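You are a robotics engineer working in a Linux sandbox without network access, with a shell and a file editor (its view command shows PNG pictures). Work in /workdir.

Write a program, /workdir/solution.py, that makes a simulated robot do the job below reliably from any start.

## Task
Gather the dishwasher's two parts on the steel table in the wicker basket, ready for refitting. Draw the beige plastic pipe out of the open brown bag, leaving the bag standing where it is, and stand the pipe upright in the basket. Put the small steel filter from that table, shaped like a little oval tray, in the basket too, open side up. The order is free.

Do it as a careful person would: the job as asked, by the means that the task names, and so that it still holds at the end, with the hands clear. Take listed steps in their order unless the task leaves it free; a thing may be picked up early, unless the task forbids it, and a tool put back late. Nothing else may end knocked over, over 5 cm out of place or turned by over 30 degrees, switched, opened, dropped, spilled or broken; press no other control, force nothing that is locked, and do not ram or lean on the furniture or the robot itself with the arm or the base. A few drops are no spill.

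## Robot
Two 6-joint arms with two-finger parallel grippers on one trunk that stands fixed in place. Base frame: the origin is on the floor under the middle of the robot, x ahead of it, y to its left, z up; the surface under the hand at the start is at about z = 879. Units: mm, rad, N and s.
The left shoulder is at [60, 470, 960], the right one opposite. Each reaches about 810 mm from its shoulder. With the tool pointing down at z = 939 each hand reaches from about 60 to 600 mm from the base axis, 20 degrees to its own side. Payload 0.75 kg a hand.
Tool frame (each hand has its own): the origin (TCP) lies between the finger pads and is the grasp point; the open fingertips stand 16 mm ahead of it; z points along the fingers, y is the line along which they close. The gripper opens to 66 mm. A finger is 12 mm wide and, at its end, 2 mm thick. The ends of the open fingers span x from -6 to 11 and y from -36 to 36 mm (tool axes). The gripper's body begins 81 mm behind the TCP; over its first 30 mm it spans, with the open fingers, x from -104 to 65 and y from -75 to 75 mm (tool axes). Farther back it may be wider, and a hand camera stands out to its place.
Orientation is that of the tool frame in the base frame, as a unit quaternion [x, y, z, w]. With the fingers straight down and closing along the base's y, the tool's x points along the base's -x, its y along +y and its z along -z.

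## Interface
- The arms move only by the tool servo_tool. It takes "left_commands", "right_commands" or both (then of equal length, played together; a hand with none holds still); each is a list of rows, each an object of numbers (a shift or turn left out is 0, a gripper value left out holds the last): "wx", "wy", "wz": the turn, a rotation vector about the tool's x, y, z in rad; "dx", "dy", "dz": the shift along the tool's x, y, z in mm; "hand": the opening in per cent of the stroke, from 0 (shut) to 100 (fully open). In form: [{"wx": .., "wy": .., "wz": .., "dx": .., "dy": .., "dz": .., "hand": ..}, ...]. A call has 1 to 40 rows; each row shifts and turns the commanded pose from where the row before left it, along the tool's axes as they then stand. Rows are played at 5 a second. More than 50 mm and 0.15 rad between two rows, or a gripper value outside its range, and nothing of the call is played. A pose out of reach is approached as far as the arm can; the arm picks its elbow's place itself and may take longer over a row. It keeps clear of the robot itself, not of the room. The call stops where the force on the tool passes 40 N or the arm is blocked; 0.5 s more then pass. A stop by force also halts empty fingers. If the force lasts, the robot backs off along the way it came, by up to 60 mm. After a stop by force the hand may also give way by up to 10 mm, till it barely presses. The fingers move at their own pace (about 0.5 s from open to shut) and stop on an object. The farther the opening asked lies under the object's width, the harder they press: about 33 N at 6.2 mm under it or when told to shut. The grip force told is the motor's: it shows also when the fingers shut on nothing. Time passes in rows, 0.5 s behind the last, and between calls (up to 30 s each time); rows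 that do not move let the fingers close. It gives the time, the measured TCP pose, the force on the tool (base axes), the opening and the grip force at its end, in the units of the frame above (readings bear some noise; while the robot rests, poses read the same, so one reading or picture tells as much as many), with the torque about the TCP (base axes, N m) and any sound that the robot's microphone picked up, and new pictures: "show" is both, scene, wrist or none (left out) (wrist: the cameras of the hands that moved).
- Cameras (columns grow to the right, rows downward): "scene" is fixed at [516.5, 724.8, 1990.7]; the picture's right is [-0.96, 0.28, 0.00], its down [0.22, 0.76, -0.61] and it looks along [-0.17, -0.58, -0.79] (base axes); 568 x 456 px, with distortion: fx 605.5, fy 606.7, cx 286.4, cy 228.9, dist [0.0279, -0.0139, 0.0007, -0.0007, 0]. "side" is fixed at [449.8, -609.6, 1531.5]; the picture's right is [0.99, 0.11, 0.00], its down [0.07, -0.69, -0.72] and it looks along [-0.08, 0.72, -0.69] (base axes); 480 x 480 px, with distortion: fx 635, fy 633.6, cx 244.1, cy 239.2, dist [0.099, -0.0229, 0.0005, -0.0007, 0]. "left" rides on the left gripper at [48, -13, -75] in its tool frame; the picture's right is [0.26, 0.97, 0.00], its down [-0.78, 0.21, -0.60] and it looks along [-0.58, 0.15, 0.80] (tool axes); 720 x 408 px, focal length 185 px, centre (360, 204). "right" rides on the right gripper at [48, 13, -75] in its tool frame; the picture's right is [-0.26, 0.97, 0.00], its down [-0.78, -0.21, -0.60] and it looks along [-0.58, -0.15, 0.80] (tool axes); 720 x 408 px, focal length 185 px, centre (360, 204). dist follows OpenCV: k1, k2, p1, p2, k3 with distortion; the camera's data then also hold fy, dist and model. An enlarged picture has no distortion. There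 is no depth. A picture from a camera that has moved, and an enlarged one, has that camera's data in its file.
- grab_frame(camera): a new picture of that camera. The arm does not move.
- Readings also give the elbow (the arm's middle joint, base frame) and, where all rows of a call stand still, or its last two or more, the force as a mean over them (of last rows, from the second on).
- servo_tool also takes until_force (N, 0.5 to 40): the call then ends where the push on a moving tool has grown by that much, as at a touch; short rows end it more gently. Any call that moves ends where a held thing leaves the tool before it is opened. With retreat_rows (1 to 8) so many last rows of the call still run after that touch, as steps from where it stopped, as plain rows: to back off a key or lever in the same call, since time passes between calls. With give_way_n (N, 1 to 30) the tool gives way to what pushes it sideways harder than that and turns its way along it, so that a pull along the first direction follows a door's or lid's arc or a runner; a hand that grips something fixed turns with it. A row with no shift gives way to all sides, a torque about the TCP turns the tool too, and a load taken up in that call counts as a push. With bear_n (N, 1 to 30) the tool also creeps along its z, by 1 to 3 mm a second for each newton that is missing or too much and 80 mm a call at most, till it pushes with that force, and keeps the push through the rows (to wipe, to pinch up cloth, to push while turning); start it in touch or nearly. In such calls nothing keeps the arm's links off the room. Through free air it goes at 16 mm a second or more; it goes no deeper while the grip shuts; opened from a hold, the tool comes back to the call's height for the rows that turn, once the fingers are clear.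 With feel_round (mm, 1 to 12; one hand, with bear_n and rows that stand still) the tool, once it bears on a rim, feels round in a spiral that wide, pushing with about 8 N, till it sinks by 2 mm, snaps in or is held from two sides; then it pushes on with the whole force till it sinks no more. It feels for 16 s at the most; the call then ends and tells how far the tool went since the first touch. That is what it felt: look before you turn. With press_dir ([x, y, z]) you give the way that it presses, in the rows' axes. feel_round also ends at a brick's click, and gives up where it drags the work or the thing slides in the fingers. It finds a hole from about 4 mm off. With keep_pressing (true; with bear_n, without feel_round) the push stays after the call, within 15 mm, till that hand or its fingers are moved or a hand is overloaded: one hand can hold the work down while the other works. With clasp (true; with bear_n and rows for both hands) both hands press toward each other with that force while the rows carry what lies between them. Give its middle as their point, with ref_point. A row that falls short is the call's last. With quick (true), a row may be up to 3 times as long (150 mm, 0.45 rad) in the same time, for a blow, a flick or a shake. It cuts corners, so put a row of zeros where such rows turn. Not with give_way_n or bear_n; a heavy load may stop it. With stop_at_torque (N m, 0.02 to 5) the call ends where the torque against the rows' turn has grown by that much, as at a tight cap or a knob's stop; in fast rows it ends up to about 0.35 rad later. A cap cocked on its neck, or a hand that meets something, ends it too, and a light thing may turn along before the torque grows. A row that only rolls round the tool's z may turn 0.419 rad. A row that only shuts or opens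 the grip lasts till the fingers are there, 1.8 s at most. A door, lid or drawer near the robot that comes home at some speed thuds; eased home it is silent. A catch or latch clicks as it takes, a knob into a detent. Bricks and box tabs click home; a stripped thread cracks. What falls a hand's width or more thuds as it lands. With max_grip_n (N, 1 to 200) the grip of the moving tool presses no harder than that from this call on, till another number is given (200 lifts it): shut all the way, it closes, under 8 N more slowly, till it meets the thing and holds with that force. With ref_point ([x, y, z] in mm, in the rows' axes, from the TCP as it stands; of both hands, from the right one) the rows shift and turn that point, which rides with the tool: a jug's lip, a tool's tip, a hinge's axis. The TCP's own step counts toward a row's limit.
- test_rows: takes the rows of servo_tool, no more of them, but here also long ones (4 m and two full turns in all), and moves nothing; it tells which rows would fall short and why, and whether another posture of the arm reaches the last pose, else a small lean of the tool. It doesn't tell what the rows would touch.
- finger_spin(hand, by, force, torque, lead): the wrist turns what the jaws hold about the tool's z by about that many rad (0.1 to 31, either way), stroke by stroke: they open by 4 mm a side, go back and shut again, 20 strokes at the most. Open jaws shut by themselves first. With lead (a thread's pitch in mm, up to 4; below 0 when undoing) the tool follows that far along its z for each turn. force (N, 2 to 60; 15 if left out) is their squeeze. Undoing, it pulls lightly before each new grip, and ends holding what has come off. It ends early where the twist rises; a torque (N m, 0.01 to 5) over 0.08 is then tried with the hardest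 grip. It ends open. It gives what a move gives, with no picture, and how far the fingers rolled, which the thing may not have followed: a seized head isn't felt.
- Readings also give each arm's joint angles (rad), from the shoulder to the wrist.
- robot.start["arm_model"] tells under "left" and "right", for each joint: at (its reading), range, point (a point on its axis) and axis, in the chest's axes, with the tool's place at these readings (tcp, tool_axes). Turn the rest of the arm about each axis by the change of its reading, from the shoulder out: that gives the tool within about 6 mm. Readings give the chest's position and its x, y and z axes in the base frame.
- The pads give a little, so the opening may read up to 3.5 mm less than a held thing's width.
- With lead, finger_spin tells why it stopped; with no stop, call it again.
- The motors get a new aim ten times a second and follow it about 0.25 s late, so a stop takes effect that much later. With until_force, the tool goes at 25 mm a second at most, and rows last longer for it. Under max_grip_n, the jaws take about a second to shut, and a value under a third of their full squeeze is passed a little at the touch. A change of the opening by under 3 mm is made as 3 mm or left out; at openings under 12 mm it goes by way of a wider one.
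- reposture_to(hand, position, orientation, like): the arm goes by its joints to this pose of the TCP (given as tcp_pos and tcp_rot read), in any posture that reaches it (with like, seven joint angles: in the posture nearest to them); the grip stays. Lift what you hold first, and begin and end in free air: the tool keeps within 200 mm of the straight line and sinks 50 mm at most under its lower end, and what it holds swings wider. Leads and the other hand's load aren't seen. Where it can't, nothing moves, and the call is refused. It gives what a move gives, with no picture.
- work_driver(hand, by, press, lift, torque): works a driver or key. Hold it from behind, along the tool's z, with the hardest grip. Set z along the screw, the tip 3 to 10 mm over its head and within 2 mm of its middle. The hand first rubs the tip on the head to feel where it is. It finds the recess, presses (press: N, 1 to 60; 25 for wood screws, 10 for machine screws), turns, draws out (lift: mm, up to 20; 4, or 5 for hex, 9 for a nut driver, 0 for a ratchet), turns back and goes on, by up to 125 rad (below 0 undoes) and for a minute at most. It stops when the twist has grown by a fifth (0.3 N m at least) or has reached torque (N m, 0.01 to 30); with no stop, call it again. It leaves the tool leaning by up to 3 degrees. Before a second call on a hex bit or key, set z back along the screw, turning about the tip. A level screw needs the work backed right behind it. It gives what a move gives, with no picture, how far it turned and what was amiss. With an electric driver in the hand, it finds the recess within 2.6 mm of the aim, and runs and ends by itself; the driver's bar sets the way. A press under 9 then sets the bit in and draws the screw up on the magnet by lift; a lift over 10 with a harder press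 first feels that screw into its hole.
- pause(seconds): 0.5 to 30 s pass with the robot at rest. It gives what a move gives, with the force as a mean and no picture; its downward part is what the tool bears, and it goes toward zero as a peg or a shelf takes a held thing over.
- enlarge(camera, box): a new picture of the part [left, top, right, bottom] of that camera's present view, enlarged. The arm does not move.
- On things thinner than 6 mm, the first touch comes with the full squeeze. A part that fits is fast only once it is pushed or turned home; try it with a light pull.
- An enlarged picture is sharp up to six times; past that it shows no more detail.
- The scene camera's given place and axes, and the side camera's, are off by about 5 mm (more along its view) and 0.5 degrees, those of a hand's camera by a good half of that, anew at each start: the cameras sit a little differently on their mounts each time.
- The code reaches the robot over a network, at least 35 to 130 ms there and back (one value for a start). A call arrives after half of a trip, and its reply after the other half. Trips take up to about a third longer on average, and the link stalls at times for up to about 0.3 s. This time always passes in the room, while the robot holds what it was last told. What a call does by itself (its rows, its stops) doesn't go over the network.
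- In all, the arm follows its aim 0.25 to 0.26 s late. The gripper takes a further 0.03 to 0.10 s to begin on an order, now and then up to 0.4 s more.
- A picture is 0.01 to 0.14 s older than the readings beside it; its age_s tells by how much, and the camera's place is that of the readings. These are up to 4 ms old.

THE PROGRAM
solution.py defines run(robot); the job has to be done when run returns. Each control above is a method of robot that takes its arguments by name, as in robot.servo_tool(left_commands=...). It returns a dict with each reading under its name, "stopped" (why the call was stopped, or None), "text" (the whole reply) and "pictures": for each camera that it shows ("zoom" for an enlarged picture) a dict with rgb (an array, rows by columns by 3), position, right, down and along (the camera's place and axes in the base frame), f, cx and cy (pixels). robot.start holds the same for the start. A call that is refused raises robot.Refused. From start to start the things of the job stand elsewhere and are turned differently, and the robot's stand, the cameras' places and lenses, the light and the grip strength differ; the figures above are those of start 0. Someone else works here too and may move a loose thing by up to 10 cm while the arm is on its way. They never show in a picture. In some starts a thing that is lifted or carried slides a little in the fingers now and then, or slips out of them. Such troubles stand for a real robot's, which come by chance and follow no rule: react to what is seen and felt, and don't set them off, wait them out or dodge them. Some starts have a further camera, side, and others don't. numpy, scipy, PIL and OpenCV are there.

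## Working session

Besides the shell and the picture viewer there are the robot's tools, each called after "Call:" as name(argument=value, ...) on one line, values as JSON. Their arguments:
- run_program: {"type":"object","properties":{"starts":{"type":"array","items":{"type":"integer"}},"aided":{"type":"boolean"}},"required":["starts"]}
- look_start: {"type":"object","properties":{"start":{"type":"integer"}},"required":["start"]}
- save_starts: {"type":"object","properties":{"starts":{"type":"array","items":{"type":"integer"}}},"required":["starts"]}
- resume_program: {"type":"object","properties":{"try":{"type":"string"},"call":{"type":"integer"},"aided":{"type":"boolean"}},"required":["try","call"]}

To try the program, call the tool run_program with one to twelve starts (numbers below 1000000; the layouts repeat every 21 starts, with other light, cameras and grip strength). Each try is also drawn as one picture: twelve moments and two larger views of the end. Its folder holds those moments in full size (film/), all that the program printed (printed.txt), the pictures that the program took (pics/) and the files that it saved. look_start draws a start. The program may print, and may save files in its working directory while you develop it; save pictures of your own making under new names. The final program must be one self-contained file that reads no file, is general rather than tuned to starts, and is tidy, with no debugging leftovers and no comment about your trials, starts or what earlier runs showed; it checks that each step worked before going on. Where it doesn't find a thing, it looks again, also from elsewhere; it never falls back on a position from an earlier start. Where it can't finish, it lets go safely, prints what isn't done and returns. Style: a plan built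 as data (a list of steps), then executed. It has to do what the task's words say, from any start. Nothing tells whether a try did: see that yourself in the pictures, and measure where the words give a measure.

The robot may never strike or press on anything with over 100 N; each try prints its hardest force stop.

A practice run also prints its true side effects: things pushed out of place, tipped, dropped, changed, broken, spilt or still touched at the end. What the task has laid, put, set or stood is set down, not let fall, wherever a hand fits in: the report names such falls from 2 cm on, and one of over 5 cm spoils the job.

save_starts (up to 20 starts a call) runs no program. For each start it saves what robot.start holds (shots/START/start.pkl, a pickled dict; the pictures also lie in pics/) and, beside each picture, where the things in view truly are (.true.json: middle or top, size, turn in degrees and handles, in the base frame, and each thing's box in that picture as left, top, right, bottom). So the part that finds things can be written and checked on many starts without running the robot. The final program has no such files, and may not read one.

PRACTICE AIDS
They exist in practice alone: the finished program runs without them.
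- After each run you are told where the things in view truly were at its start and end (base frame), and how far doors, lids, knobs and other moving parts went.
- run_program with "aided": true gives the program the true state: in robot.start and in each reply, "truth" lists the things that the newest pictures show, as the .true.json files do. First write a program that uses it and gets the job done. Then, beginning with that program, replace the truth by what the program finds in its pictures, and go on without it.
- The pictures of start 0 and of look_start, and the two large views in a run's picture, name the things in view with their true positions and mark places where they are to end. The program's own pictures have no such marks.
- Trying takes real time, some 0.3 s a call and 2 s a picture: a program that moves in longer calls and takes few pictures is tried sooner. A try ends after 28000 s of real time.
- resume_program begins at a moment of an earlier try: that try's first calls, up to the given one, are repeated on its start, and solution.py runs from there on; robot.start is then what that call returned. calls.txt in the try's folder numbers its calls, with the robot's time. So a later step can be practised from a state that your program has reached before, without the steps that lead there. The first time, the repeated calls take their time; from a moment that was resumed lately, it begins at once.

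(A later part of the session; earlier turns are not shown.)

Call:
run_program(starts=[7,10,2,14,32,13,1016,500016], aided=true)

```text
start 7: the program ran to its end; ended at 113 s after 81 calls; force stops 1, the hardest at 40 N; side effects: none; picture: runs/013_start7/film.png
truly, at the start (base frame, mm): dishwasher overflow pipe middle [696.0, -100.0, 968.0], turned 180.0 degrees; bread basket middle [651.0, 57.0, 911.0], turned -165.0 degrees; dishwasher filter middle [549.0, 251.0, 895.0], turned -27.0 degrees; wash rack middle [575.0, -564.0, 921.0], turned -90.0 degrees; long steel pan middle [500.0, 418.0, 929.0], turned -180.0 degrees; hood washer spray arm middle [575.0, -564.0, 808.0], turned to 0.0 degrees (shut 0.0, open 360.0); spoon drawer middle [460.0, 48.0, 758.0], slid to 0.0 (shut 0.0, open 384.0)
truly, at the end (base frame, mm): dishwasher overflow pipe middle [699.0, -104.0, 968.0], turned 177.0 degrees; bread basket middle [651.0, 57.0, 911.0], turned -165.0 degrees; dishwasher filter middle [671.0, 51.0, 899.0], turned -130.0 degrees; bag of sugar middle [696.0, -100.0, 948.0], turned 180.0 degrees; soup spoon middle [450.0, 638.0, 884.0], turned -180.0 degrees; fork middle [450.0, 588.0, 884.0], turned 180.0 degrees; soup spoon middle [450.0, 538.0, 884.0], turned -180.0 degrees; spoon drawer middle [460.0, 48.0, 758.0], slid to 0.0 (shut 0.0, open 384.0); long steel pan middle [500.0, 418.0, 929.0], turned -180.0 degrees
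truly, parts that move: hood washer spray arm turns from 0 (shut) to 360 (open) degrees: 0 at the start, 0 to 0 on the way, 0 at the end; spoon drawer slides from 0 (shut) to 384 (open) mm: 0 at the start, 0 to 0 on the way, 0 at the end; ramekin drawer slides from 0 (shut) to 384 (open) mm: 0 at the start, 0 to 0 on the way, 0 at the end; hood washer power switch turns from 0 (shut) to 50 (open) degrees: -0 at the start, -0 to -0 on the way, -0 at the end; hood washer start button slides from 0 (shut) to 5 (open) mm: -0 at the start, -0 to -0 on the way, -0 at the end; washer hood slides from 0 (shut) to 420 (open) mm: 420 at the start, 420 to 420 on the way, 420 at the end
.5 -0.2  0.2] dq [-1.  0. -2.  4. -3. -3.] F [-2.2, -0.4, 0.2] w 37.1 [('pipe', [697.0, -104.0, 969.0], 180.0, 2, [882.0, 1056.0]), ('bag', [696.0, -100.0, 948.0], 180.0, 0, [879.0, 1017.0])]
   STOP 57 servo_tool stopped in row 6 (right hand): the held thing left the tool; the commanded pose is now the measured one time: 83.7 | left_tcp_pos: [289.1, 706.1, 1089.1] | left_tcp_rot: [-0.353, 0.836, 0.163, 0.388] | left_wrist_force: [0.7, 0.6, 3.4] | left_torque: [-0.45, 0.3, 0.02] | left_width: 20.3 | left_grasp_force: 0.1 | left_joint angles: [-0.803, -0.607, 0.0, 2.251, 0.009, 0.632, -0.01] | left_elbow: [-24.9, 381.8, 1240.0] | right_tcp_pos: [695.7, -99.8, 1088.8] | right_tcp_rot: [0.716, 0.103, 0.683, -0.101] | right_wrist_forc
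out      62 t89.5 [ 697. -101. 1198.] err [ 0.7 -1.5 -0.1] dq [ -0.   0.   1. -17.   3.  24.] F [11.3, 11.8, 3.2] w 0.0 [('pipe', [699.0, -104.0, 968.0], 177.0, 0, [882.0, 1054.0]), ('bag', [696.0, -100.0, 948.0], 180.0, 0, [879.0, 1017.0])]
up [ 582.55   65.74 1159.  ]
carried  64 t93.5 [ 583.   67. 1158.] err [ 0.3  1.1 -0.7] dq [  1.  18. -34.  22.  11. -21.] F [6.3, 11.2, 0.6] w 0.0 [('pipe', [699.0, -104.0, 968.0], 177.0, 0, [882.0, 1054.0]), ('bag', [696.0, -100.0, 948.0], 180.0, 0, [879.0, 1017.0])]
over     68 t97.1 [ 583.   66. 1119.] err [ 0.9  0.1 -0.1] dq [-1.  5. -8.  1. -0.  2.] F [6.5, 8.7, -1.4] w 0.0 [('pipe', [699.0, -104.0, 968.0], 177.0, 0, [882.0, 1054.0]), ('basket', [651.0, 57.0, 911.0], -165.0, 0, [879.0, 944.0])]
low      72 t103.1 [ 583.   66. 1059.] err [ 0.4  0.2 -0. ] dq [-1.  1. -2.  1. -3. -4.] F [-0.8, -0.6, -1.5] w 0.0 [('pipe', [699.0, -104.0, 968.0], 177.0, 0, [882.0, 1054.0]), ('basket', [651.0, 57.0, 911.0], -165.0, 0, [879.0, 944.0])]
down     74 t106.8 [ 583.   66. 1047.] err [0.5 0.3 2.8] dq [-1. -0. -6.  1. -3. -2.] F [-1.7, -0.4, -1.1] w 0.0 [('pipe', [699.0, -104.0, 968.0], 177.0, 0, [882.0, 1054.0]), ('basket', [651.0, 57.0, 911.0], -165.0, 0, [879.0, 944.0])]
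ajar     76 t108.4 [ 583.   66. 1047.] err [0.5 0.3 2.8] dq [-1. -0. -6.  1. -3. -2.] F [-3.6, -3.3, 0.0] w 44.4 [('pipe', [699.0, -104.0, 968.0], 177.0, 0, [882.0, 1054.0])]
away     81 t112.8 [ 524.   37. 1062.] err [ 0.4 -0.3 -0.7] dq [-1.  1.  1. -6.  1. 10.] F [-1.5, -3.1, -1.8] w 66.1 [('pipe', [699.0, -104.0, 968.0], 177.0, 0, [882.0, 1054.0]), ('basket', [651.0, 57.0, 911.0], -165.0, 0, [879.0, 944.0]), ('filter', [671.0, 51.0, 899.0], -130.0, 0, [883.0, 915.0]), ('bag', [696.0, -100.0, 948.0], 180.0, 0, [879.0, 1017.0])]

start 10: the program ran to its end; ended at 99 s after 77 calls; force stops 0; side effects: none; picture: runs/013_start10/film.png
truly, at the start (base frame, mm): dishwasher overflow pipe middle [620.0, -100.0, 968.0], turned 180.0 degrees; bread basket middle [680.0, 88.0, 911.0], turned -140.0 degrees; dishwasher filter middle [461.0, 225.0, 895.0], turned 156.0 degrees; wash rack middle [575.0, -564.0, 921.0], turned -90.0 degrees; long steel pan middle [500.0, 418.0, 929.0], turned 180.0 degrees; hood washer spray arm middle [575.0, -564.0, 808.0], turned to 0.0 degrees (shut 0.0, open 360.0); spoon drawer middle [460.0, 48.0, 758.0], slid to 0.0 (shut 0.0, open 384.0); soup spoon middle [450.0, 538.0, 884.0], turned 180.0 degrees
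truly, at the end (base frame, mm): dishwasher overflow pipe middle [611.0, 57.0, 969.0], turned -167.0 degrees; bread basket middle [680.0, 88.0, 911.0], turned -140.0 degrees; dishwasher filter middle [663.0, 94.0, 899.0], turned 131.0 degrees; bag of sugar middle [620.0, -100.0, 948.0], turned 180.0 degrees; soup spoon middle [450.0, 638.0, 884.0], turned 180.0 degrees; fork middle [450.0, 588.0, 884.0], turned 180.0 degrees; soup spoon middle [450.0, 538.0, 884.0], turned 180.0 degrees; spoon drawer middle [460.0, 48.0, 758.0], slid to 0.0 (shut 0.0, open 384.0); long steel pan middle [500.0, 418.0, 929.0], turned 180.0 degrees; ramekin drawer middle [460.0, 488.0, 758.0], slid to 0.0 (shut 0.0, open 384.0)
truly, parts that move: hood washer spray arm turns from 0 (shut) to 360 (open) degrees: 0 at the start, 0 to 0 on the way, 0 at the end; spoon drawer slides from 0 (shut) to 384 (open) mm: 0 at the start, 0 to 0 on the way, 0 at the end; ramekin drawer slides from 0 (shut) to 384 (open) mm: 0 at the start, 0 to 0 on the way, 0 at the end; hood washer power switch turns from 0 (shut) to 50 (open) degrees: -0 at the start, -0 to -0 on the way, -0 at the end; hood washer start button slides from 0 (shut) to 5 (open) mm: -0 at the start, -0 to -0 on the way, -0 at the end; washer hood slides from 0 (shut) to 420 (open) mm: 420 at the start, 420 to 420 on the way, 420 at the end
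3, -0.8] w 66.0 [('pipe', [620.0, -100.0, 968.0], 180.0, 0, [882.0, 1054.0])]
back     46 t60.8 [ 558. -117. 1064.] err [ 0.9 -0.9  0.4] dq [-2.  1. -1. -2.  3.  7.] F [0.9, 1.2, -1.4] w 66.0 [('pipe', [620.0, -100.0, 968.0], 180.0, 0, [882.0, 1054.0])]
at       48 t63.7 [ 619.  -99. 1042.] err [-0.7  1.3 -1. ] dq [ 1.  0.  1. -3. -5.  2.] F [4.9, 3.5, -2.0] w 66.0 [('pipe', [620.0, -100.0, 968.0], 180.0, 0, [882.0, 1054.0]), ('bag', [620.0, -100.0, 948.0], 180.0, 0, [879.0, 1017.0])]
shut     50 t66.4 [ 620. -100. 1043.] err [ 0.1  0.3 -0.2] dq [-1.  0.  1. -9. -3.  9.] F [5.7, 4.8, -0.6] w 40.5 [('pipe', [619.0, -97.0, 969.0], 180.0, 3, [882.0, 1056.0]), ('bag', [620.0, -100.0, 948.0], 180.0, 0, [879.0, 1017.0])]
out      55 t72.5 [ 620.  -99. 1199.] err [0.5 0.6 0.5] dq [  1.   3.  -3. -14.   1.  16.] F [9.1, 8.3, 4.4] w 40.5 [('pipe', [623.0, -96.0, 1131.0], 180.0, 3, [1044.0, 1219.0]), ('bag', [620.0, -100.0, 948.0], 180.0, 0, [879.0, 1017.0])]
up [ 606.06   56.49 1144.  ]
carried  59 t79.1 [ 607.   56. 1140.] err [ 1.3 -0.3 -3.9] dq [ -1.   1.  10. -13.  -4.  17.] F [8.0, 12.7, -0.7] w 40.5 [('pipe', [609.0, 61.0, 1075.0], -167.0, 3, [988.0, 1163.0]), ('bag', [620.0, -100.0, 948.0], 180.0, 0, [879.0, 1017.0])]
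over     64 t84.0 [ 606.   57. 1119.] err [ 0.   0.2 -0.1] dq [ -1.   0.  -2.  16.  -2. -17.] F [-5.6, -7.4, -2.4] w 40.5 [('pipe', [607.0, 62.0, 1054.0], -166.0, 3, [967.0, 1141.0]), ('basket', [680.0, 88.0, 911.0], -140.0, 0, [879.0, 944.0])]
low      68 t89.8 [ 606.   56. 1063.] err [ 0.1 -0.   3.8] dq [ -0.  -2.  -3. -14.   0.  11.] F [9.3, 9.2, -3.7] w 40.5 [('pipe', [606.0, 63.0, 994.0], -166.0, 3, [906.0, 1081.0]), ('basket', [680.0, 88.0, 911.0], -140.0, 0, [879.0, 944.0])]
down     70 t93.6 [ 607.   56. 1046.] err [ 0.6 -0.6  2.1] dq [-0. -0. -5.  9.  4. -7.] F [-7.2, -7.8, -0.5] w 40.5 [('pipe', [606.0, 62.0, 977.0], -166.0, 2, [890.0, 1064.0]), ('basket', [680.0, 88.0, 911.0], -140.0, 0, [879.0, 944.0])]
ajar     72 t94.9 [ 607.   56. 1048.] err [ 0.8 -0.5  3.6] dq [ -0.  -0. -12.  37.   4. -38.] F [-7.6, -7.6, -0.3] w 44.5 [('pipe', [609.0, 62.0, 970.0], -168.0, 3, [883.0, 1057.0])]
away     77 t99.1 [ 549.   27. 1065.] err [-0.5  1.3  0.5] dq [ 1.  1. -3. -3. -2. -0.] F [0.0, 0.4, -0.3] w 66.0 [('pipe', [611.0, 57.0, 969.0], -167.0, 0, [883.0, 1055.0]), ('basket', [680.0, 88.0, 911.0], -140.0, 0, [879.0, 944.0]), ('filter', [663.0, 94.0, 899.0], 131.0, 0, [883.0, 915.0]), ('bag', [620.0, -100.0, 948.0], 180.0, 0, [879.0, 1017.0])]

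start 2: the program ran to its end; ended at 107 s after 79 calls; force stops 0; side effects: none; picture: runs/013_start2/film.png
truly, at the start (base frame, mm): dishwasher overflow pipe middle [656.0, -100.0, 968.0], turned 180.0 degrees; bread basket middle [599.0, 80.0, 911.0], turned -158.0 degrees; dishwasher filter middle [674.0, 256.0, 895.0], turned -15.0 degrees; long steel pan middle [550.0, 418.0, 929.0], turned -180.0 degrees; hood washer start button middle [321.0, -804.0, 740.0], slid to -0.0 (shut 0.0, open 5.0)
truly, at the end (base frame, mm): dishwasher overflow pipe middle [551.0, 28.0, 969.0], turned -169.0 degrees; bread basket middle [599.0, 80.0, 911.0], turned -158.0 degrees; dishwasher filter middle [614.0, 87.0, 899.0], turned -22.0 degrees; bag of sugar middle [656.0, -100.0, 948.0], turned 180.0 degrees; fork middle [500.0, 688.0, 884.0], turned 180.0 degrees; soup spoon middle [500.0, 638.0, 884.0], turned -180.0 degrees; fork middle [500.0, 588.0, 884.0], turned 180.0 degrees; spoon drawer middle [510.0, 48.0, 758.0], slid to 0.0 (shut 0.0, open 384.0); soup spoon middle [500.0, 538.0, 884.0], turned -180.0 degrees; long steel pan middle [550.0, 418.0, 929.0], turned -180.0 degrees
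truly, parts that move: hood washer start button slides from 0 (shut) to 5 (open) mm: -0 at the start, -0 to -0 on the way, -0 at the end; spoon drawer slides from 0 (shut) to 384 (open) mm: 0 at the start, 0 to 0 on the way, 0 at the end; hood washer power switch turns from 0 (shut) to 50 (open) degrees: -0 at the start, -0 to -0 on the way, -0 at the end; hood washer spray arm turns from 0 (shut) to 360 (open) degrees: 0 at the start, 0 to 0 on the way, 0 at the end; ramekin drawer slides from 0 (shut) to 384 (open) mm: 0 at the start, 0 to 0 on the way, 0 at the end; washer hood slides from 0 (shut) to 420 (open) mm: 420 at the start, 420 to 420 on the way, 420 at the end
7] w 65.9 [('pipe', [656.0, -100.0, 968.0], 180.0, 0, [882.0, 1054.0])]
back     51 t69.4 [ 592. -110. 1072.] err [-1.2  1.1 -0. ] dq [ 2. -2.  2.  4. -3. -2.] F [1.3, 1.9, -0.7] w 65.9 [('pipe', [656.0, -100.0, 968.0], 180.0, 0, [882.0, 1054.0])]
at       55 t75.5 [ 655.  -99. 1044.] err [-0.5  1.   1.5] dq [ 2. -1. -0. -6.  0. 12.] F [11.5, 9.9, 0.5] w 65.9 [('pipe', [656.0, -100.0, 968.0], 180.0, 0, [882.0, 1054.0]), ('bag', [656.0, -100.0, 948.0], 180.0, 0, [879.0, 1017.0])]
shut     57 t78.6 [ 655.  -98. 1044.] err [-1.4  2.   0.7] dq [ 4. -1.  2. -8.  0. 12.] F [9.4, 8.2, 0.4] w 36.2 [('pipe', [656.0, -101.0, 968.0], 180.0, 1, [882.0, 1054.0]), ('bag', [656.0, -100.0, 948.0], 180.0, 0, [879.0, 1017.0])]
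out      62 t84.9 [ 658. -100. 1197.] err [ 1.6  0.2 -1.4] dq [ -1.  11. -16.   6.   4.  -6.] F [10.4, 10.0, 4.1] w 36.2 [('pipe', [657.0, -102.0, 1118.0], 180.0, 1, [1031.0, 1204.0]), ('bag', [656.0, -100.0, 948.0], 180.0, 0, [879.0, 1017.0])]
up [ 549.86   28.71 1199.  ]
carried  64 t88.5 [ 549.   31. 1201.] err [-0.9  2.5  1.7] dq [  4.  21. -47.  19.  19. -28.] F [-6.3, -11.9, -7.0] w 36.2 [('pipe', [549.0, 27.0, 1121.0], -169.0, 1, [1035.0, 1208.0]), ('bag', [656.0, -100.0, 948.0], 180.0, 0, [879.0, 1017.0])]
over     69 t94.3 [ 550.   30. 1119.] err [0.3 1.7 0.3] dq [  2.   6.  -7. -10.  -1.  15.] F [11.5, 14.6, 2.2] w 36.2 [('pipe', [551.0, 27.0, 1042.0], -169.0, 1, [956.0, 1129.0]), ('basket', [599.0, 80.0, 911.0], -158.0, 0, [879.0, 944.0])]
low      71 t97.5 [ 548.   29. 1060.] err [-1.5  0.7  1.1] dq [  2.  -4.   0.  15.  -2. -13.] F [2.3, 3.5, -1.8] w 36.2 [('pipe', [549.0, 26.0, 984.0], -169.0, 1, [898.0, 1071.0]), ('basket', [599.0, 80.0, 911.0], -158.0, 0, [879.0, 944.0])]
down     72 t99.8 [ 550.   30. 1044.] err [-0.1  1.6  0.4] dq [ 2.  4. -6. -2.  0. -3.] F [-0.7, -2.7, -4.2] w 36.2 [('pipe', [552.0, 27.0, 969.0], -169.0, 0, [883.0, 1055.0]), ('basket', [599.0, 80.0, 911.0], -158.0, 0, [879.0, 944.0])]
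ajar     74 t101.2 [ 549.   30. 1045.] err [-0.5  1.7  1.2] dq [  2.   2.  -8.  12.  -2. -15.] F [-6.4, -8.7, -3.7] w 44.3 [('pipe', [551.0, 28.0, 969.0], -169.0, 0, [883.0, 1055.0])]
away     79 t106.3 [ 489.    6. 1074.] err [-1.8  0.2  1.4] dq [ 2. -6.  6. -6. -3.  8.] F [1.8, 1.9, 0.2] w 65.9 [('pipe', [551.0, 28.0, 969.0], -169.0, 0, [883.0, 1055.0]), ('basket', [599.0, 80.0, 911.0], -158.0, 0, [879.0, 944.0]), ('filter', [614.0, 87.0, 899.0], -22.0, 0, [883.0, 915.0]), ('bag', [656.0, -100.0, 948.0], 180.0, 0, [879.0, 1017.0])]

start 14: the program ran to its end; ended at 98 s after 75 calls; force stops 1, the hardest at 40 N; side effects: none; picture: runs/013_start14/film.png
truly, at the start (base frame, mm): dishwasher overflow pipe middle [565.0, -200.0, 968.0], turned 180.0 degrees; bread basket middle [565.0, -40.0, 911.0], turned -180.0 degrees; dishwasher filter middle [553.0, 151.0, 895.0], turned 141.0 degrees; wash rack middle [575.0, -664.0, 921.0], turned -90.0 degrees; long steel pan middle [500.0, 318.0, 929.0], turned -180.0 degrees; hood washer spray arm middle [575.0, -664.0, 808.0], turned to 0.0 degrees (shut 0.0, open 360.0); spoon drawer middle [460.0, -52.0, 758.0], slid to 0.0 (shut 0.0, open 384.0)
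truly, at the end (base frame, mm): dishwasher overflow pipe middle [500.0, -72.0, 969.0], turned -161.0 degrees; bread basket middle [565.0, -40.0, 911.0], turned -180.0 degrees; dishwasher filter middle [581.0, -49.0, 899.0], turned 133.0 degrees; bag of sugar middle [565.0, -200.0, 948.0], turned 180.0 degrees; fork middle [450.0, 588.0, 884.0], turned 180.0 degrees; soup spoon middle [450.0, 538.0, 884.0], turned -180.0 degrees; spoon drawer middle [460.0, -52.0, 758.0], slid to 0.0 (shut 0.0, open 384.0); fork middle [450.0, 488.0, 884.0], turned 180.0 degrees; soup spoon middle [450.0, 438.0, 884.0], turned -180.0 degrees; long steel pan middle [500.0, 318.0, 929.0], turned -180.0 degrees
truly, parts that move: hood washer spray arm turns from 0 (shut) to 360 (open) degrees: 0 at the start, 0 to 0 on the way, 0 at the end; spoon drawer slides from 0 (shut) to 384 (open) mm: 0 at the start, 0 to 0 on the way, 0 at the end; hood washer power switch turns from 0 (shut) to 50 (open) degrees: -0 at the start, -0 to -0 on the way, -0 at the end; ramekin drawer slides from 0 (shut) to 384 (open) mm: 0 at the start, 0 to 0 on the way, 0 at the end; washer hood slides from 0 (shut) to 420 (open) mm: 420 at the start, 420 to 420 on the way, 420 at the end
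 -2.] F [-7.0, -10.6, -0.9] w 66.0 [('pipe', [565.0, -200.0, 968.0], 180.0, 0, [882.0, 1054.0])]
back     51 t69.5 [ 500. -201. 1067.] err [-0.3 -0.3  0.3] dq [-1. -3.  2. -1. -2.  0.] F [1.6, 4.8, -2.2] w 66.0 [('pipe', [565.0, -200.0, 968.0], 180.0, 0, [882.0, 1054.0])]
at       53 t72.3 [ 565. -199. 1042.] err [ 0.   0.9 -1.1] dq [ 1.  2. -2.  5. -2.  2.] F [2.1, 1.5, -0.8] w 66.0 [('pipe', [565.0, -200.0, 968.0], 180.0, 0, [882.0, 1054.0]), ('bag', [565.0, -200.0, 948.0], 180.0, 0, [879.0, 1017.0])]
shut     55 t75.3 [ 565. -199. 1042.] err [ 0.   1.1 -0.9] dq [ 1.  2. -2.  3. -2.  2.] F [1.5, 1.8, 0.4] w 37.6 [('pipe', [565.0, -203.0, 969.0], 180.0, 2, [882.0, 1055.0]), ('bag', [565.0, -200.0, 948.0], 180.0, 0, [879.0, 1017.0])]
out      59 t80.0 [ 565. -201. 1198.] err [-0.1 -0.7  0.4] dq [-1. -2.  2. -3.  0.  6.] F [1.0, 1.1, -2.1] w 37.6 [('pipe', [564.0, -202.0, 1123.0], -180.0, 2, [1036.0, 1210.0]), ('bag', [565.0, -200.0, 948.0], 180.0, 0, [879.0, 1017.0])]
up [ 498.01  -71.92 1199.  ]
carried  61 t83.1 [ 496.  -72. 1201.] err [-2.1  0.3  1.9] dq [ 5. -4. -0.  1.  6. -1.] F [4.9, 8.2, 3.6] w 37.6 [('pipe', [495.0, -73.0, 1126.0], -161.0, 2, [1039.0, 1213.0]), ('bag', [565.0, -200.0, 948.0], 180.0, 0, [879.0, 1017.0])]
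over     64 t85.8 [ 496.  -70. 1118.] err [-1.5  1.4 -1.1] dq [ 4.  1.  2. -3.  2.  5.] F [-2.0, -2.8, -1.5] w 37.6 [('pipe', [497.0, -74.0, 1044.0], -161.0, 2, [957.0, 1130.0]), ('basket', [565.0, -40.0, 911.0], -180.0, 0, [879.0, 944.0])]
low      67 t90.2 [ 499.  -72. 1060.] err [0.8 0.2 1.3] dq [-0.  1. -5.  4.  2. -1.] F [-0.6, -1.3, -2.7] w 37.4 [('pipe', [500.0, -75.0, 986.0], -161.0, 2, [899.0, 1073.0]), ('basket', [565.0, -40.0, 911.0], -180.0, 0, [879.0, 944.0])]
down     68 t92.5 [ 499.  -71. 1043.] err [ 0.9  1.1 -0.5] dq [-0.  5. -5. -2.  0.  1.] F [1.8, 5.0, -3.1] w 37.4 [('pipe', [500.0, -75.0, 969.0], -161.0, 2, [883.0, 1056.0]), ('basket', [565.0, -40.0, 911.0], -180.0, 0, [879.0, 944.0])]
ajar     70 t94.0 [ 499.  -71. 1043.] err [ 0.8  0.8 -1.5] dq [-0.  5. -5.  5. -2. -8.] F [2.8, 3.5, -3.6] w 43.6 [('pipe', [500.0, -74.0, 969.0], -161.0, 1, [883.0, 1056.0])]
away     75 t98.2 [ 438.  -93. 1066.] err [ 0.8 -0.2 -0.9] dq [-2.  2.  0. -3. -3.  3.] F [1.8, 0.4, -0.4] w 65.6 [('pipe', [500.0, -72.0, 969.0], -161.0, 0, [883.0, 1055.0]), ('basket', [565.0, -40.0, 911.0], -180.0, 0, [879.0, 944.0]), ('filter', [581.0, -49.0, 899.0], 133.0, 0, [883.0, 915.0]), ('bag', [565.0, -200.0, 948.0], 180.0, 0, [879.0, 1017.0])]

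start 32: the program ran to its end; ended at 105 s after 75 calls; force stops 0; side effects: none; picture: runs/013_start32/film.png
truly, at the start (base frame, mm): dishwasher overflow pipe middle [483.0, -150.0, 968.0], turned 180.0 degrees; bread basket middle [468.0, 2.0, 911.0], turned 12.0 degrees; dishwasher filter middle [521.0, 197.0, 895.0], turned -171.0 degrees; long steel pan middle [550.0, 368.0, 929.0], turned 180.0 degrees; bag of sugar middle [483.0, -150.0, 948.0], turned 180.0 degrees; soup spoon middle [500.0, 488.0, 884.0], turned 180.0 degrees; hood washer start button middle [321.0, -854.0, 740.0], slid to -0.0 (shut 0.0, open 5.0)
truly, at the end (base frame, mm): dishwasher overflow pipe middle [420.0, -26.0, 969.0], turned -130.0 degrees; bread basket middle [468.0, 2.0, 911.0], turned 12.0 degrees; dishwasher filter middle [506.0, 9.0, 899.0], turned 138.0 degrees; bag of sugar middle [483.0, -150.0, 948.0], turned 180.0 degrees; fork middle [500.0, 638.0, 884.0], turned 180.0 degrees; soup spoon middle [500.0, 588.0, 884.0], turned 180.0 degrees; fork middle [500.0, 538.0, 884.0], turned 180.0 degrees; soup spoon middle [500.0, 488.0, 884.0], turned 180.0 degrees; spoon drawer middle [510.0, -2.0, 758.0], slid to 0.0 (shut 0.0, open 384.0)
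truly, parts that move: hood washer start button slides from 0 (shut) to 5 (open) mm: -0 at the start, -0 to -0 on the way, -0 at the end; cutlery dryer start button slides from 0 (shut) to 5 (open) mm: -0 at the start, -0 to -0 on the way, -0 at the end; hood washer power switch turns from 0 (shut) to 50 (open) degrees: -0 at the start, -0 to -0 on the way, -0 at the end; hood washer spray arm turns from 0 (shut) to 360 (open) degrees: 0 at the start, 0 to 0 on the way, 0 at the end; ramekin drawer slides from 0 (shut) to 384 (open) mm: 0 at the start, 0 to 0 on the way, 0 at the end; spoon drawer slides from 0 (shut) to 384 (open) mm: 0 at the start, 0 to 0 on the way, 0 at the end
  4.  -1.  -1.] F [-5.5, -17.4, -5.3] w 66.0 [('pipe', [483.0, -150.0, 968.0], 180.0, 0, [882.0, 1054.0])]
back     51 t73.4 [ 428. -122. 1077.] err [ 0.1 -0.2 -0.1] dq [-1. -3.  4.  2. -4.  2.] F [-2.8, -5.0, -2.6] w 66.0 [('pipe', [483.0, -150.0, 968.0], 180.0, 0, [882.0, 1054.0])]
at       53 t76.7 [ 483. -149. 1042.] err [ 0.4  0.6 -0.8] dq [-0.  2. -2.  1. -2. -1.] F [-4.4, -8.4, -3.4] w 66.0 [('pipe', [483.0, -150.0, 968.0], 180.0, 0, [882.0, 1054.0]), ('bag', [483.0, -150.0, 948.0], 180.0, 0, [879.0, 1017.0])]
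shut     55 t79.7 [ 483. -149. 1042.] err [ 0.5  0.7 -0.7] dq [-0.  2. -3.  2. -2. -2.] F [-5.7, -7.9, -0.6] w 38.9 [('pipe', [484.0, -149.0, 968.0], 180.0, 1, [882.0, 1055.0]), ('bag', [483.0, -150.0, 948.0], 180.0, 0, [879.0, 1017.0])]
out      60 t86.2 [ 483. -149. 1198.] err [0.1 0.5 0.1] dq [-0.  0. -4.  7. -1. -1.] F [0.0, 1.1, -0.5] w 38.9 [('pipe', [485.0, -150.0, 1127.0], -180.0, 1, [1040.0, 1213.0]), ('bag', [483.0, -150.0, 948.0], 180.0, 0, [879.0, 1017.0])]
up [ 420.43  -30.61 1199.  ]
carried  62 t89.9 [ 422.  -31. 1196.] err [ 1.1 -0.2 -2.7] dq [-2.  1.  8. -8. -6.  8.] F [-2.6, -6.4, -7.7] w 38.9 [('pipe', [422.0, -25.0, 1125.0], -130.0, 2, [1039.0, 1212.0]), ('bag', [483.0, -150.0, 948.0], 180.0, 0, [879.0, 1017.0])]
over     65 t93.0 [ 421.  -30. 1119.] err [ 0.9  0.3 -0.3] dq [-2.  2. -2.  2. -3. -8.] F [1.6, 2.4, -2.2] w 38.9 [('pipe', [421.0, -25.0, 1048.0], -130.0, 1, [961.0, 1134.0]), ('basket', [468.0, 2.0, 911.0], 12.0, 0, [879.0, 944.0])]
low      67 t96.1 [ 423.  -32. 1058.] err [ 2.1 -1.4 -1.3] dq [-4.  2.  2. -8.  1. 12.] F [-0.7, -2.6, -3.1] w 38.9 [('pipe', [420.0, -26.0, 985.0], -130.0, 1, [898.0, 1071.0]), ('basket', [468.0, 2.0, 911.0], 12.0, 0, [879.0, 944.0])]
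down     68 t98.6 [ 421.  -30. 1044.] err [ 0.3  0.3 -0.4] dq [-0.  1. -4. 10. -1. -6.] F [1.7, -0.7, -3.1] w 38.9 [('pipe', [419.0, -25.0, 970.0], -130.0, 1, [884.0, 1057.0]), ('basket', [468.0, 2.0, 911.0], 12.0, 0, [879.0, 944.0])]
ajar     70 t100.1 [ 421.  -30. 1044.] err [0.4 0.6 0.3] dq [-0.  1. -4.  4. -1. -4.] F [3.2, 3.2, -0.7] w 43.9 [('pipe', [420.0, -26.0, 969.0], -130.0, 0, [883.0, 1055.0])]
away     75 t104.6 [ 363.  -55. 1079.] err [-0.3 -0.9  0. ] dq [ 1. -1.  4. -7.  5.  7.] F [0.4, 0.3, -1.1] w 66.0 [('pipe', [420.0, -26.0, 969.0], -130.0, 0, [883.0, 1055.0]), ('basket', [468.0, 2.0, 911.0], 12.0, 0, [879.0, 944.0]), ('filter', [506.0, 9.0, 899.0], 138.0, 0, [883.0, 915.0]), ('bag', [483.0, -150.0, 948.0], 180.0, 0, [879.0, 1017.0])]

start 13: the program ran to its end; ended at 51 s after 37 calls; force stops 4, the hardest at 40 N; side effects: none; picture: runs/013_start13/film.png
truly, at the start (base frame, mm): dishwasher overflow pipe middle [520.0, -144.0, 968.0], turned 180.0 degrees; bread basket middle [520.0, 16.0, 911.0], turned 180.0 degrees; dishwasher filter middle [513.0, 162.0, 895.0], turned -20.0 degrees; wash rack middle [575.0, -564.0, 921.0], turned -90.0 degrees; bag of sugar middle [520.0, -144.0, 948.0], turned 180.0 degrees; hood washer spray arm middle [575.0, -564.0, 808.0], turned to 0.0 degrees (shut 0.0, open 360.0); spoon drawer middle [460.0, 48.0, 758.0], slid to 0.0 (shut 0.0, open 384.0); long steel pan middle [500.0, 418.0, 929.0], turned 180.0 degrees
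truly, at the end (base frame, mm): dishwasher overflow pipe middle [520.0, -144.0, 968.0], turned 180.0 degrees; bread basket middle [520.0, 16.0, 911.0], turned 180.0 degrees; dishwasher filter middle [539.0, 9.0, 899.0], turned -56.0 degrees; bag of sugar middle [520.0, -144.0, 948.0], turned 180.0 degrees; wash rack middle [575.0, -564.0, 921.0], turned -90.0 degrees; spoon drawer middle [460.0, 48.0, 758.0], slid to 0.0 (shut 0.0, open 384.0); hood washer spray arm middle [575.0, -564.0, 808.0], turned to 0.0 degrees (shut 0.0, open 360.0); hood washer power switch middle [261.0, -414.0, 728.0], turned to -0.0 degrees (shut 0.0, open 50.0); long steel pan middle [500.0, 418.0, 929.0], turned 180.0 degrees
truly, parts that move: hood washer spray arm turns from 0 (shut) to 360 (open) degrees: 0 at the start, 0 to 0 on the way, 0 at the end; spoon drawer slides from 0 (shut) to 384 (open) mm: 0 at the start, 0 to 0 on the way, 0 at the end; ramekin drawer slides from 0 (shut) to 384 (open) mm: 0 at the start, 0 to 0 on the way, 0 at the end; hood washer power switch turns from 0 (shut) to 50 (open) degrees: -0 at the start, -0 to -0 on the way, -0 at the end; hood washer start button slides from 0 (shut) to 5 (open) mm: -0 at the start, -0 to -0 on the way, -0 at the end
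ket', [520.0, 16.0, 911.0], 180.0, 0, [879.0, 944.0])]
   STOP 34 servo_tool stopped in row 3 (left hand): the force on the tool passed its limit at 40 N (the readings are from after the stop); the commanded pose is now the measured one time: 46.0 | left_tcp_pos: [514.0, -4.5, 995.0] | left_tcp_rot: [0.427, 0.869, -0.106, 0.226] | left_wrist_force: [-26.6, 25.3, -10.4] | left_torque: [-0.26, -0.33, 0.04] | left_width: 20.5 | left_grasp_force: 0.0 | left_joint angles: [0.792, 0.864, 0.0, 0.503, 0.051, 1.274, -0.124] | left_elbow: [246.9, 280.1, 1109.1] | right_tcp_pos: [375.0, -567.5, 1092.2] | right_tcp_rot: [0.136, 0.895, -0.063, 0.421] | right_wrist
   STOP 35 servo_tool stopped in row 6 (left hand): the force on the tool passed its limit at 40 N (the readings are from after the stop); the commanded pose is now the measured one time: 47.6 | left_tcp_pos: [514.4, -5.4, 1012.6] | left_tcp_rot: [0.426, 0.864, -0.112, 0.243] | left_wrist_force: [10.7, -10.8, 6.8] | left_torque: [0.09, 0.03, 0.0] | left_width: 20.5 | left_grasp_force: 0.1 | left_joint angles: [0.792, 0.836, 0.0, 0.511, 0.052, 1.257, -0.126] | left_elbow: [243.9, 283.0, 1117.1] | right_tcp_pos: [374.3, -567.4, 1091.5] | right_tcp_rot: [0.135, 0.896, -0.064, 0.419] | right_wrist_for
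   STOP 36 servo_tool stopped in row 8 (left hand): the force on the tool passed its limit at 40 N (the readings are from after the stop); the commanded pose is now the measured one time: 49.8 | left_tcp_pos: [512.6, -4.9, 1046.4] | left_tcp_rot: [0.423, 0.857, -0.124, 0.269] | left_wrist_force: [-22.5, 22.2, -12.2] | left_torque: [-0.29, -0.33, 0.0] | left_width: 20.5 | left_grasp_force: 0.1 | left_joint angles: [0.792, 0.794, 0.0, 0.496, 0.058, 1.255, -0.126] | left_elbow: [239.0, 288.1, 1128.1] | right_tcp_pos: [374.3, -567.5, 1091.6] | right_tcp_rot: [0.135, 0.896, -0.064, 0.419] | right_wrist
   STOP 37 reposture_to stopped (left hand): the force on the tool passed its limit at 40 N (the readings are from after the stop); the commanded pose is now the measured one time: 50.9 | left_tcp_pos: [508.8, 8.3, 1043.0] | left_tcp_rot: [0.416, 0.866, -0.116, 0.253] | left_wrist_force: [-23.2, 22.6, -10.4] | left_torque: [0.15, 0.06, 0.02] | left_width: 20.5 | left_grasp_force: 0.1 | left_joint angles: [0.784, 0.738, 0.0, 0.597, 0.052, 1.246, -0.117] | left_elbow: [233.9, 295.9, 1142.2] | right_tcp_pos: [374.3, -567.6, 1091.6] | right_tcp_rot: [0.135, 0.896, -0.064, 0.419] | right_wrist_f
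SETBACK the left arm is held up

start 1016: the program ran to its end; ended at 103 s after 77 calls; force stops 0; side effects: none; picture: runs/013_start1016/film.png
truly, at the start (base frame, mm): dishwasher overflow pipe middle [467.0, -100.0, 968.0], turned 180.0 degrees; bread basket middle [507.0, 45.0, 911.0], turned -178.0 degrees; dishwasher filter middle [542.0, 244.0, 895.0], turned -34.0 degrees; bag of sugar middle [467.0, -100.0, 948.0], turned 180.0 degrees; long steel pan middle [550.0, 418.0, 929.0], turned 180.0 degrees
truly, at the end (base frame, mm): dishwasher overflow pipe middle [554.0, 73.0, 969.0], turned -156.0 degrees; bread basket middle [507.0, 45.0, 911.0], turned -178.0 degrees; dishwasher filter middle [468.0, 29.0, 899.0], turned 3.0 degrees; bag of sugar middle [467.0, -100.0, 948.0], turned 180.0 degrees; fork middle [500.0, 688.0, 884.0], turned 180.0 degrees; soup spoon middle [500.0, 638.0, 884.0], turned 180.0 degrees; fork middle [500.0, 588.0, 884.0], turned 180.0 degrees; spoon drawer middle [510.0, 48.0, 758.0], slid to 0.0 (shut 0.0, open 384.0); soup spoon middle [500.0, 538.0, 884.0], turned 180.0 degrees; long steel pan middle [550.0, 418.0, 929.0], turned 180.0 degrees
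truly, parts that move: spoon drawer slides from 0 (shut) to 384 (open) mm: 0 at the start, 0 to 0 on the way, 0 at the end; hood washer power switch turns from 0 (shut) to 50 (open) degrees: -0 at the start, -0 to -0 on the way, -0 at the end; hood washer spray arm turns from 0 (shut) to 360 (open) degrees: 0 at the start, 0 to 0 on the way, 0 at the end; hood washer start button slides from 0 (shut) to 5 (open) mm: -0 at the start, -0 to -0 on the way, -0 at the end; ramekin drawer slides from 0 (shut) to 384 (open) mm: 0 at the start, 0 to 0 on the way, 0 at the end
0 [('pipe', [467.0, -100.0, 968.0], 180.0, 0, [882.0, 1054.0])]
back     51 t71.1 [ 406. -107. 1077.] err [ 1.1 -1.4  1.4] dq [-5. -6.  2.  2. -7. -1.] F [-2.6, -9.4, -3.2] w 66.0 [('pipe', [467.0, -100.0, 968.0], 180.0, 0, [882.0, 1054.0])]
at       54 t75.7 [ 467. -101. 1042.] err [-0.2 -0.7 -0.9] dq [-0. -0.  4. -2.  0.  3.] F [2.8, 5.9, -1.4] w 66.0 [('pipe', [467.0, -100.0, 968.0], 180.0, 0, [882.0, 1054.0]), ('bag', [467.0, -100.0, 948.0], 180.0, 0, [879.0, 1017.0])]
shut     56 t78.3 [ 467. -101. 1043.] err [-0.2 -1.2  0.3] dq [-0. -2.  4. -2.  2.  7.] F [0.7, 0.3, -1.1] w 36.5 [('pipe', [467.0, -104.0, 969.0], 180.0, 2, [882.0, 1056.0]), ('bag', [467.0, -100.0, 948.0], 180.0, 0, [879.0, 1017.0])]
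out      61 t84.6 [ 467. -100. 1199.] err [ 0.3 -0.2  1.5] dq [-0.  1. -6.  1.  3.  6.] F [-0.3, -1.1, -0.7] w 36.5 [('pipe', [467.0, -99.0, 1126.0], -180.0, 3, [1039.0, 1213.0]), ('bag', [467.0, -100.0, 948.0], 180.0, 0, [879.0, 1017.0])]
up [ 555.24   69.52 1144.  ]
carried  63 t88.5 [ 557.   68. 1151.] err [ 1.3 -1.5  7.3] dq [ -3.  16. -52.  22.  20. -29.] F [3.4, 5.7, 3.5] w 36.5 [('pipe', [557.0, 70.0, 1078.0], -155.0, 3, [990.0, 1165.0]), ('bag', [467.0, -100.0, 948.0], 180.0, 0, [879.0, 1017.0])]
over     66 t90.5 [ 556.   71. 1118.] err [ 0.7  1.2 -0.5] dq [  1.  10. -16.   1.   5.  -9.] F [-5.6, -10.9, -5.6] w 36.5 [('pipe', [556.0, 71.0, 1047.0], -156.0, 3, [960.0, 1135.0]), ('basket', [507.0, 45.0, 911.0], -178.0, 0, [879.0, 944.0])]
low      68 t93.4 [ 553.   69. 1057.] err [-1.8 -0.  -1.6] dq [  2.  -6.  17. -17.  -6.  22.] F [-6.1, -10.8, -3.1] w 36.5 [('pipe', [553.0, 69.0, 986.0], -156.0, 3, [898.0, 1073.0]), ('basket', [507.0, 45.0, 911.0], -178.0, 0, [879.0, 944.0])]
down     70 t97.4 [ 555.   71. 1043.] err [-0.2  1.  -0.7] dq [  1.   4.  -8.  17.   3. -18.] F [-6.8, -11.4, -4.2] w 36.5 [('pipe', [555.0, 69.0, 972.0], -156.0, 3, [885.0, 1059.0]), ('basket', [507.0, 45.0, 911.0], -178.0, 0, [879.0, 944.0])]
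ajar     72 t99.0 [ 555.   71. 1045.] err [-0.2  1.1  0.8] dq [  1.   3. -10.  19.   3. -18.] F [-3.3, -7.0, -1.8] w 43.5 [('pipe', [554.0, 71.0, 969.0], -156.0, 2, [883.0, 1056.0])]
away     77 t103.2 [ 501.   39. 1080.] err [ 0.7 -0.5  3.1] dq [-3. -4. -0. -5. -6. -4.] F [-3.1, -5.9, -2.4] w 65.5 [('pipe', [554.0, 73.0, 969.0], -156.0, 0, [883.0, 1055.0]), ('basket', [507.0, 45.0, 911.0], -178.0, 0, [879.0, 944.0]), ('filter', [468.0, 29.0, 899.0], 3.0, 0, [883.0, 915.0]), ('bag', [467.0, -100.0, 948.0], 180.0, 0, [879.0, 1017.0])]

start 500016: the program ran to its end; ended at 109 s after 79 calls; force stops 4, the hardest at 40 N; side effects: none; picture: runs/013_start500016/film.png
truly, at the start (base frame, mm): dishwasher overflow pipe middle [570.0, -149.0, 968.0], turned 180.0 degrees; bread basket middle [585.0, -4.0, 911.0], turned 171.0 degrees; dishwasher filter middle [564.0, 184.0, 895.0], turned -140.0 degrees; hood washer start button middle [321.0, -754.0, 740.0], slid to -0.0 (shut 0.0, open 5.0); bag of sugar middle [570.0, -149.0, 948.0], turned 180.0 degrees; spoon drawer middle [510.0, 98.0, 758.0], slid to 0.0 (shut 0.0, open 384.0)
truly, at the end (base frame, mm): dishwasher overflow pipe middle [518.0, -24.0, 969.0], turned -139.0 degrees; bread basket middle [585.0, -4.0, 911.0], turned 171.0 degrees; dishwasher filter middle [599.0, -4.0, 899.0], turned -60.0 degrees; bag of sugar middle [570.0, -149.0, 948.0], turned 180.0 degrees; soup spoon middle [500.0, 688.0, 884.0], turned 180.0 degrees; fork middle [500.0, 738.0, 884.0], turned 180.0 degrees; fork middle [500.0, 638.0, 884.0], turned 180.0 degrees; soup spoon middle [500.0, 588.0, 884.0], turned 180.0 degrees; spoon drawer middle [510.0, 98.0, 758.0], slid to 0.0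 (shut 0.0, open 384.0); long steel pan middle [550.0, 468.0, 929.0], turned 180.0 degrees; ramekin drawer middle [510.0, 538.0, 758.0], slid to 0.0 (shut 0.0, open 384.0)
truly, parts that move: hood washer start button slides from 0 (shut) to 5 (open) mm: -0 at the start, -0 to -0 on the way, -0 at the end; spoon drawer slides from 0 (shut) to 384 (open) mm: 0 at the start, 0 to 0 on the way, 0 at the end; ramekin drawer slides from 0 (shut) to 384 (open) mm: 0 at the start, 0 to 0 on the way, 0 at the end; hood washer spray arm turns from 0 (shut) to 360 (open) degrees: 0 at the start, 0 to 0 on the way, 0 at the end; hood washer power switch turns from 0 (shut) to 50 (open) degrees: -0 at the start, -0 to -0 on the way, -0 at the end
-8.6, -16.8, -7.2] w 65.9 [('pipe', [570.0, -149.0, 968.0], 180.0, 0, [882.0, 1054.0])]
back     53 t76.3 [ 512. -129. 1075.] err [ 0.4  0.3 -2.3] dq [-2. -1.  5.  6. -9. -0.] F [0.6, -2.0, -2.0] w 65.9 [('pipe', [570.0, -149.0, 968.0], 180.0, 0, [882.0, 1054.0])]
at       55 t79.3 [ 570. -148. 1044.] err [-0.1  1.2  0.8] dq [ 1. -0. -1. -1. -3. -1.] F [1.2, 2.5, -0.4] w 65.9 [('pipe', [570.0, -149.0, 968.0], 180.0, 0, [882.0, 1054.0]), ('bag', [570.0, -149.0, 948.0], 180.0, 0, [879.0, 1017.0])]
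shut     57 t81.9 [ 570. -148. 1044.] err [0.3 0.7 0.9] dq [ 0. -0. -1. -2. -3.  4.] F [2.0, 1.1, 0.1] w 37.8 [('pipe', [570.0, -150.0, 968.0], -180.0, 0, [882.0, 1054.0]), ('bag', [570.0, -149.0, 948.0], 180.0, 0, [879.0, 1017.0])]
out      62 t88.2 [ 570. -149. 1198.] err [-0.1  0.4  0.4] dq [ 0.  0. -3.  3. -0.  3.] F [-9.7, -10.9, -9.3] w 37.8 [('pipe', [569.0, -149.0, 1124.0], -180.0, 0, [1037.0, 1210.0]), ('bag', [570.0, -149.0, 948.0], 180.0, 0, [879.0, 1017.0])]
up [ 518.21  -23.81 1199.  ]
carried  64 t91.5 [ 519.  -23. 1197.] err [ 0.3  0.6 -2.3] dq [-1.  2.  2.  3. -2. -1.] F [2.7, 5.0, 1.1] w 37.8 [('pipe', [518.0, -23.0, 1123.0], -139.0, 0, [1037.0, 1209.0]), ('bag', [570.0, -149.0, 948.0], 180.0, 0, [879.0, 1017.0])]
over     68 t95.7 [ 519.  -24. 1122.] err [ 0.8 -0.2  2.7] dq [-1.  0. -6.  0.  2.  3.] F [5.5, 6.5, 1.9] w 37.8 [('pipe', [519.0, -24.0, 1048.0], -140.0, 1, [961.0, 1134.0]), ('basket', [585.0, -4.0, 911.0], 171.0, 0, [879.0, 944.0])]
low      71 t100.2 [ 519.  -24. 1058.] err [ 0.7  0.2 -1.2] dq [ -1.   3.   0. -10.  -1.   8.] F [1.9, 0.5, -3.2] w 37.8 [('pipe', [519.0, -24.0, 984.0], -140.0, 0, [898.0, 1070.0]), ('basket', [585.0, -4.0, 911.0], 171.0, 0, [879.0, 944.0])]
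down     72 t102.5 [ 518.  -24. 1043.] err [-0.4  0.3 -0.5] dq [-1. -1.  2. -0. -5. -3.] F [1.8, 2.6, -2.1] w 37.8 [('pipe', [518.0, -24.0, 969.0], -139.0, 0, [883.0, 1055.0]), ('basket', [585.0, -4.0, 911.0], 171.0, 0, [879.0, 944.0])]
ajar     74 t104.0 [ 518.  -24. 1043.] err [-0.6  0.1 -1.3] dq [ -1.  -1.   2.   9.  -5. -10.] F [2.1, 3.4, -2.5] w 43.8 [('pipe', [518.0, -24.0, 969.0], -139.0, 0, [883.0, 1055.0])]
away     79 t108.7 [ 461.  -49. 1081.] err [ 0.  -2.   2.6] dq [-4. -9.  6. -1. -8.  6.] F [-1.6, -1.6, -1.3] w 65.8 [('pipe', [518.0, -24.0, 969.0], -139.0, 0, [883.0, 1055.0]), ('basket', [585.0, -4.0, 911.0], 171.0, 0, [879.0, 944.0]), ('filter', [599.0, -4.0, 899.0], -60.0, 0, [883.0, 915.0]), ('bag', [570.0, -149.0, 948.0], 180.0, 0, [879.0, 1017.0])]
```

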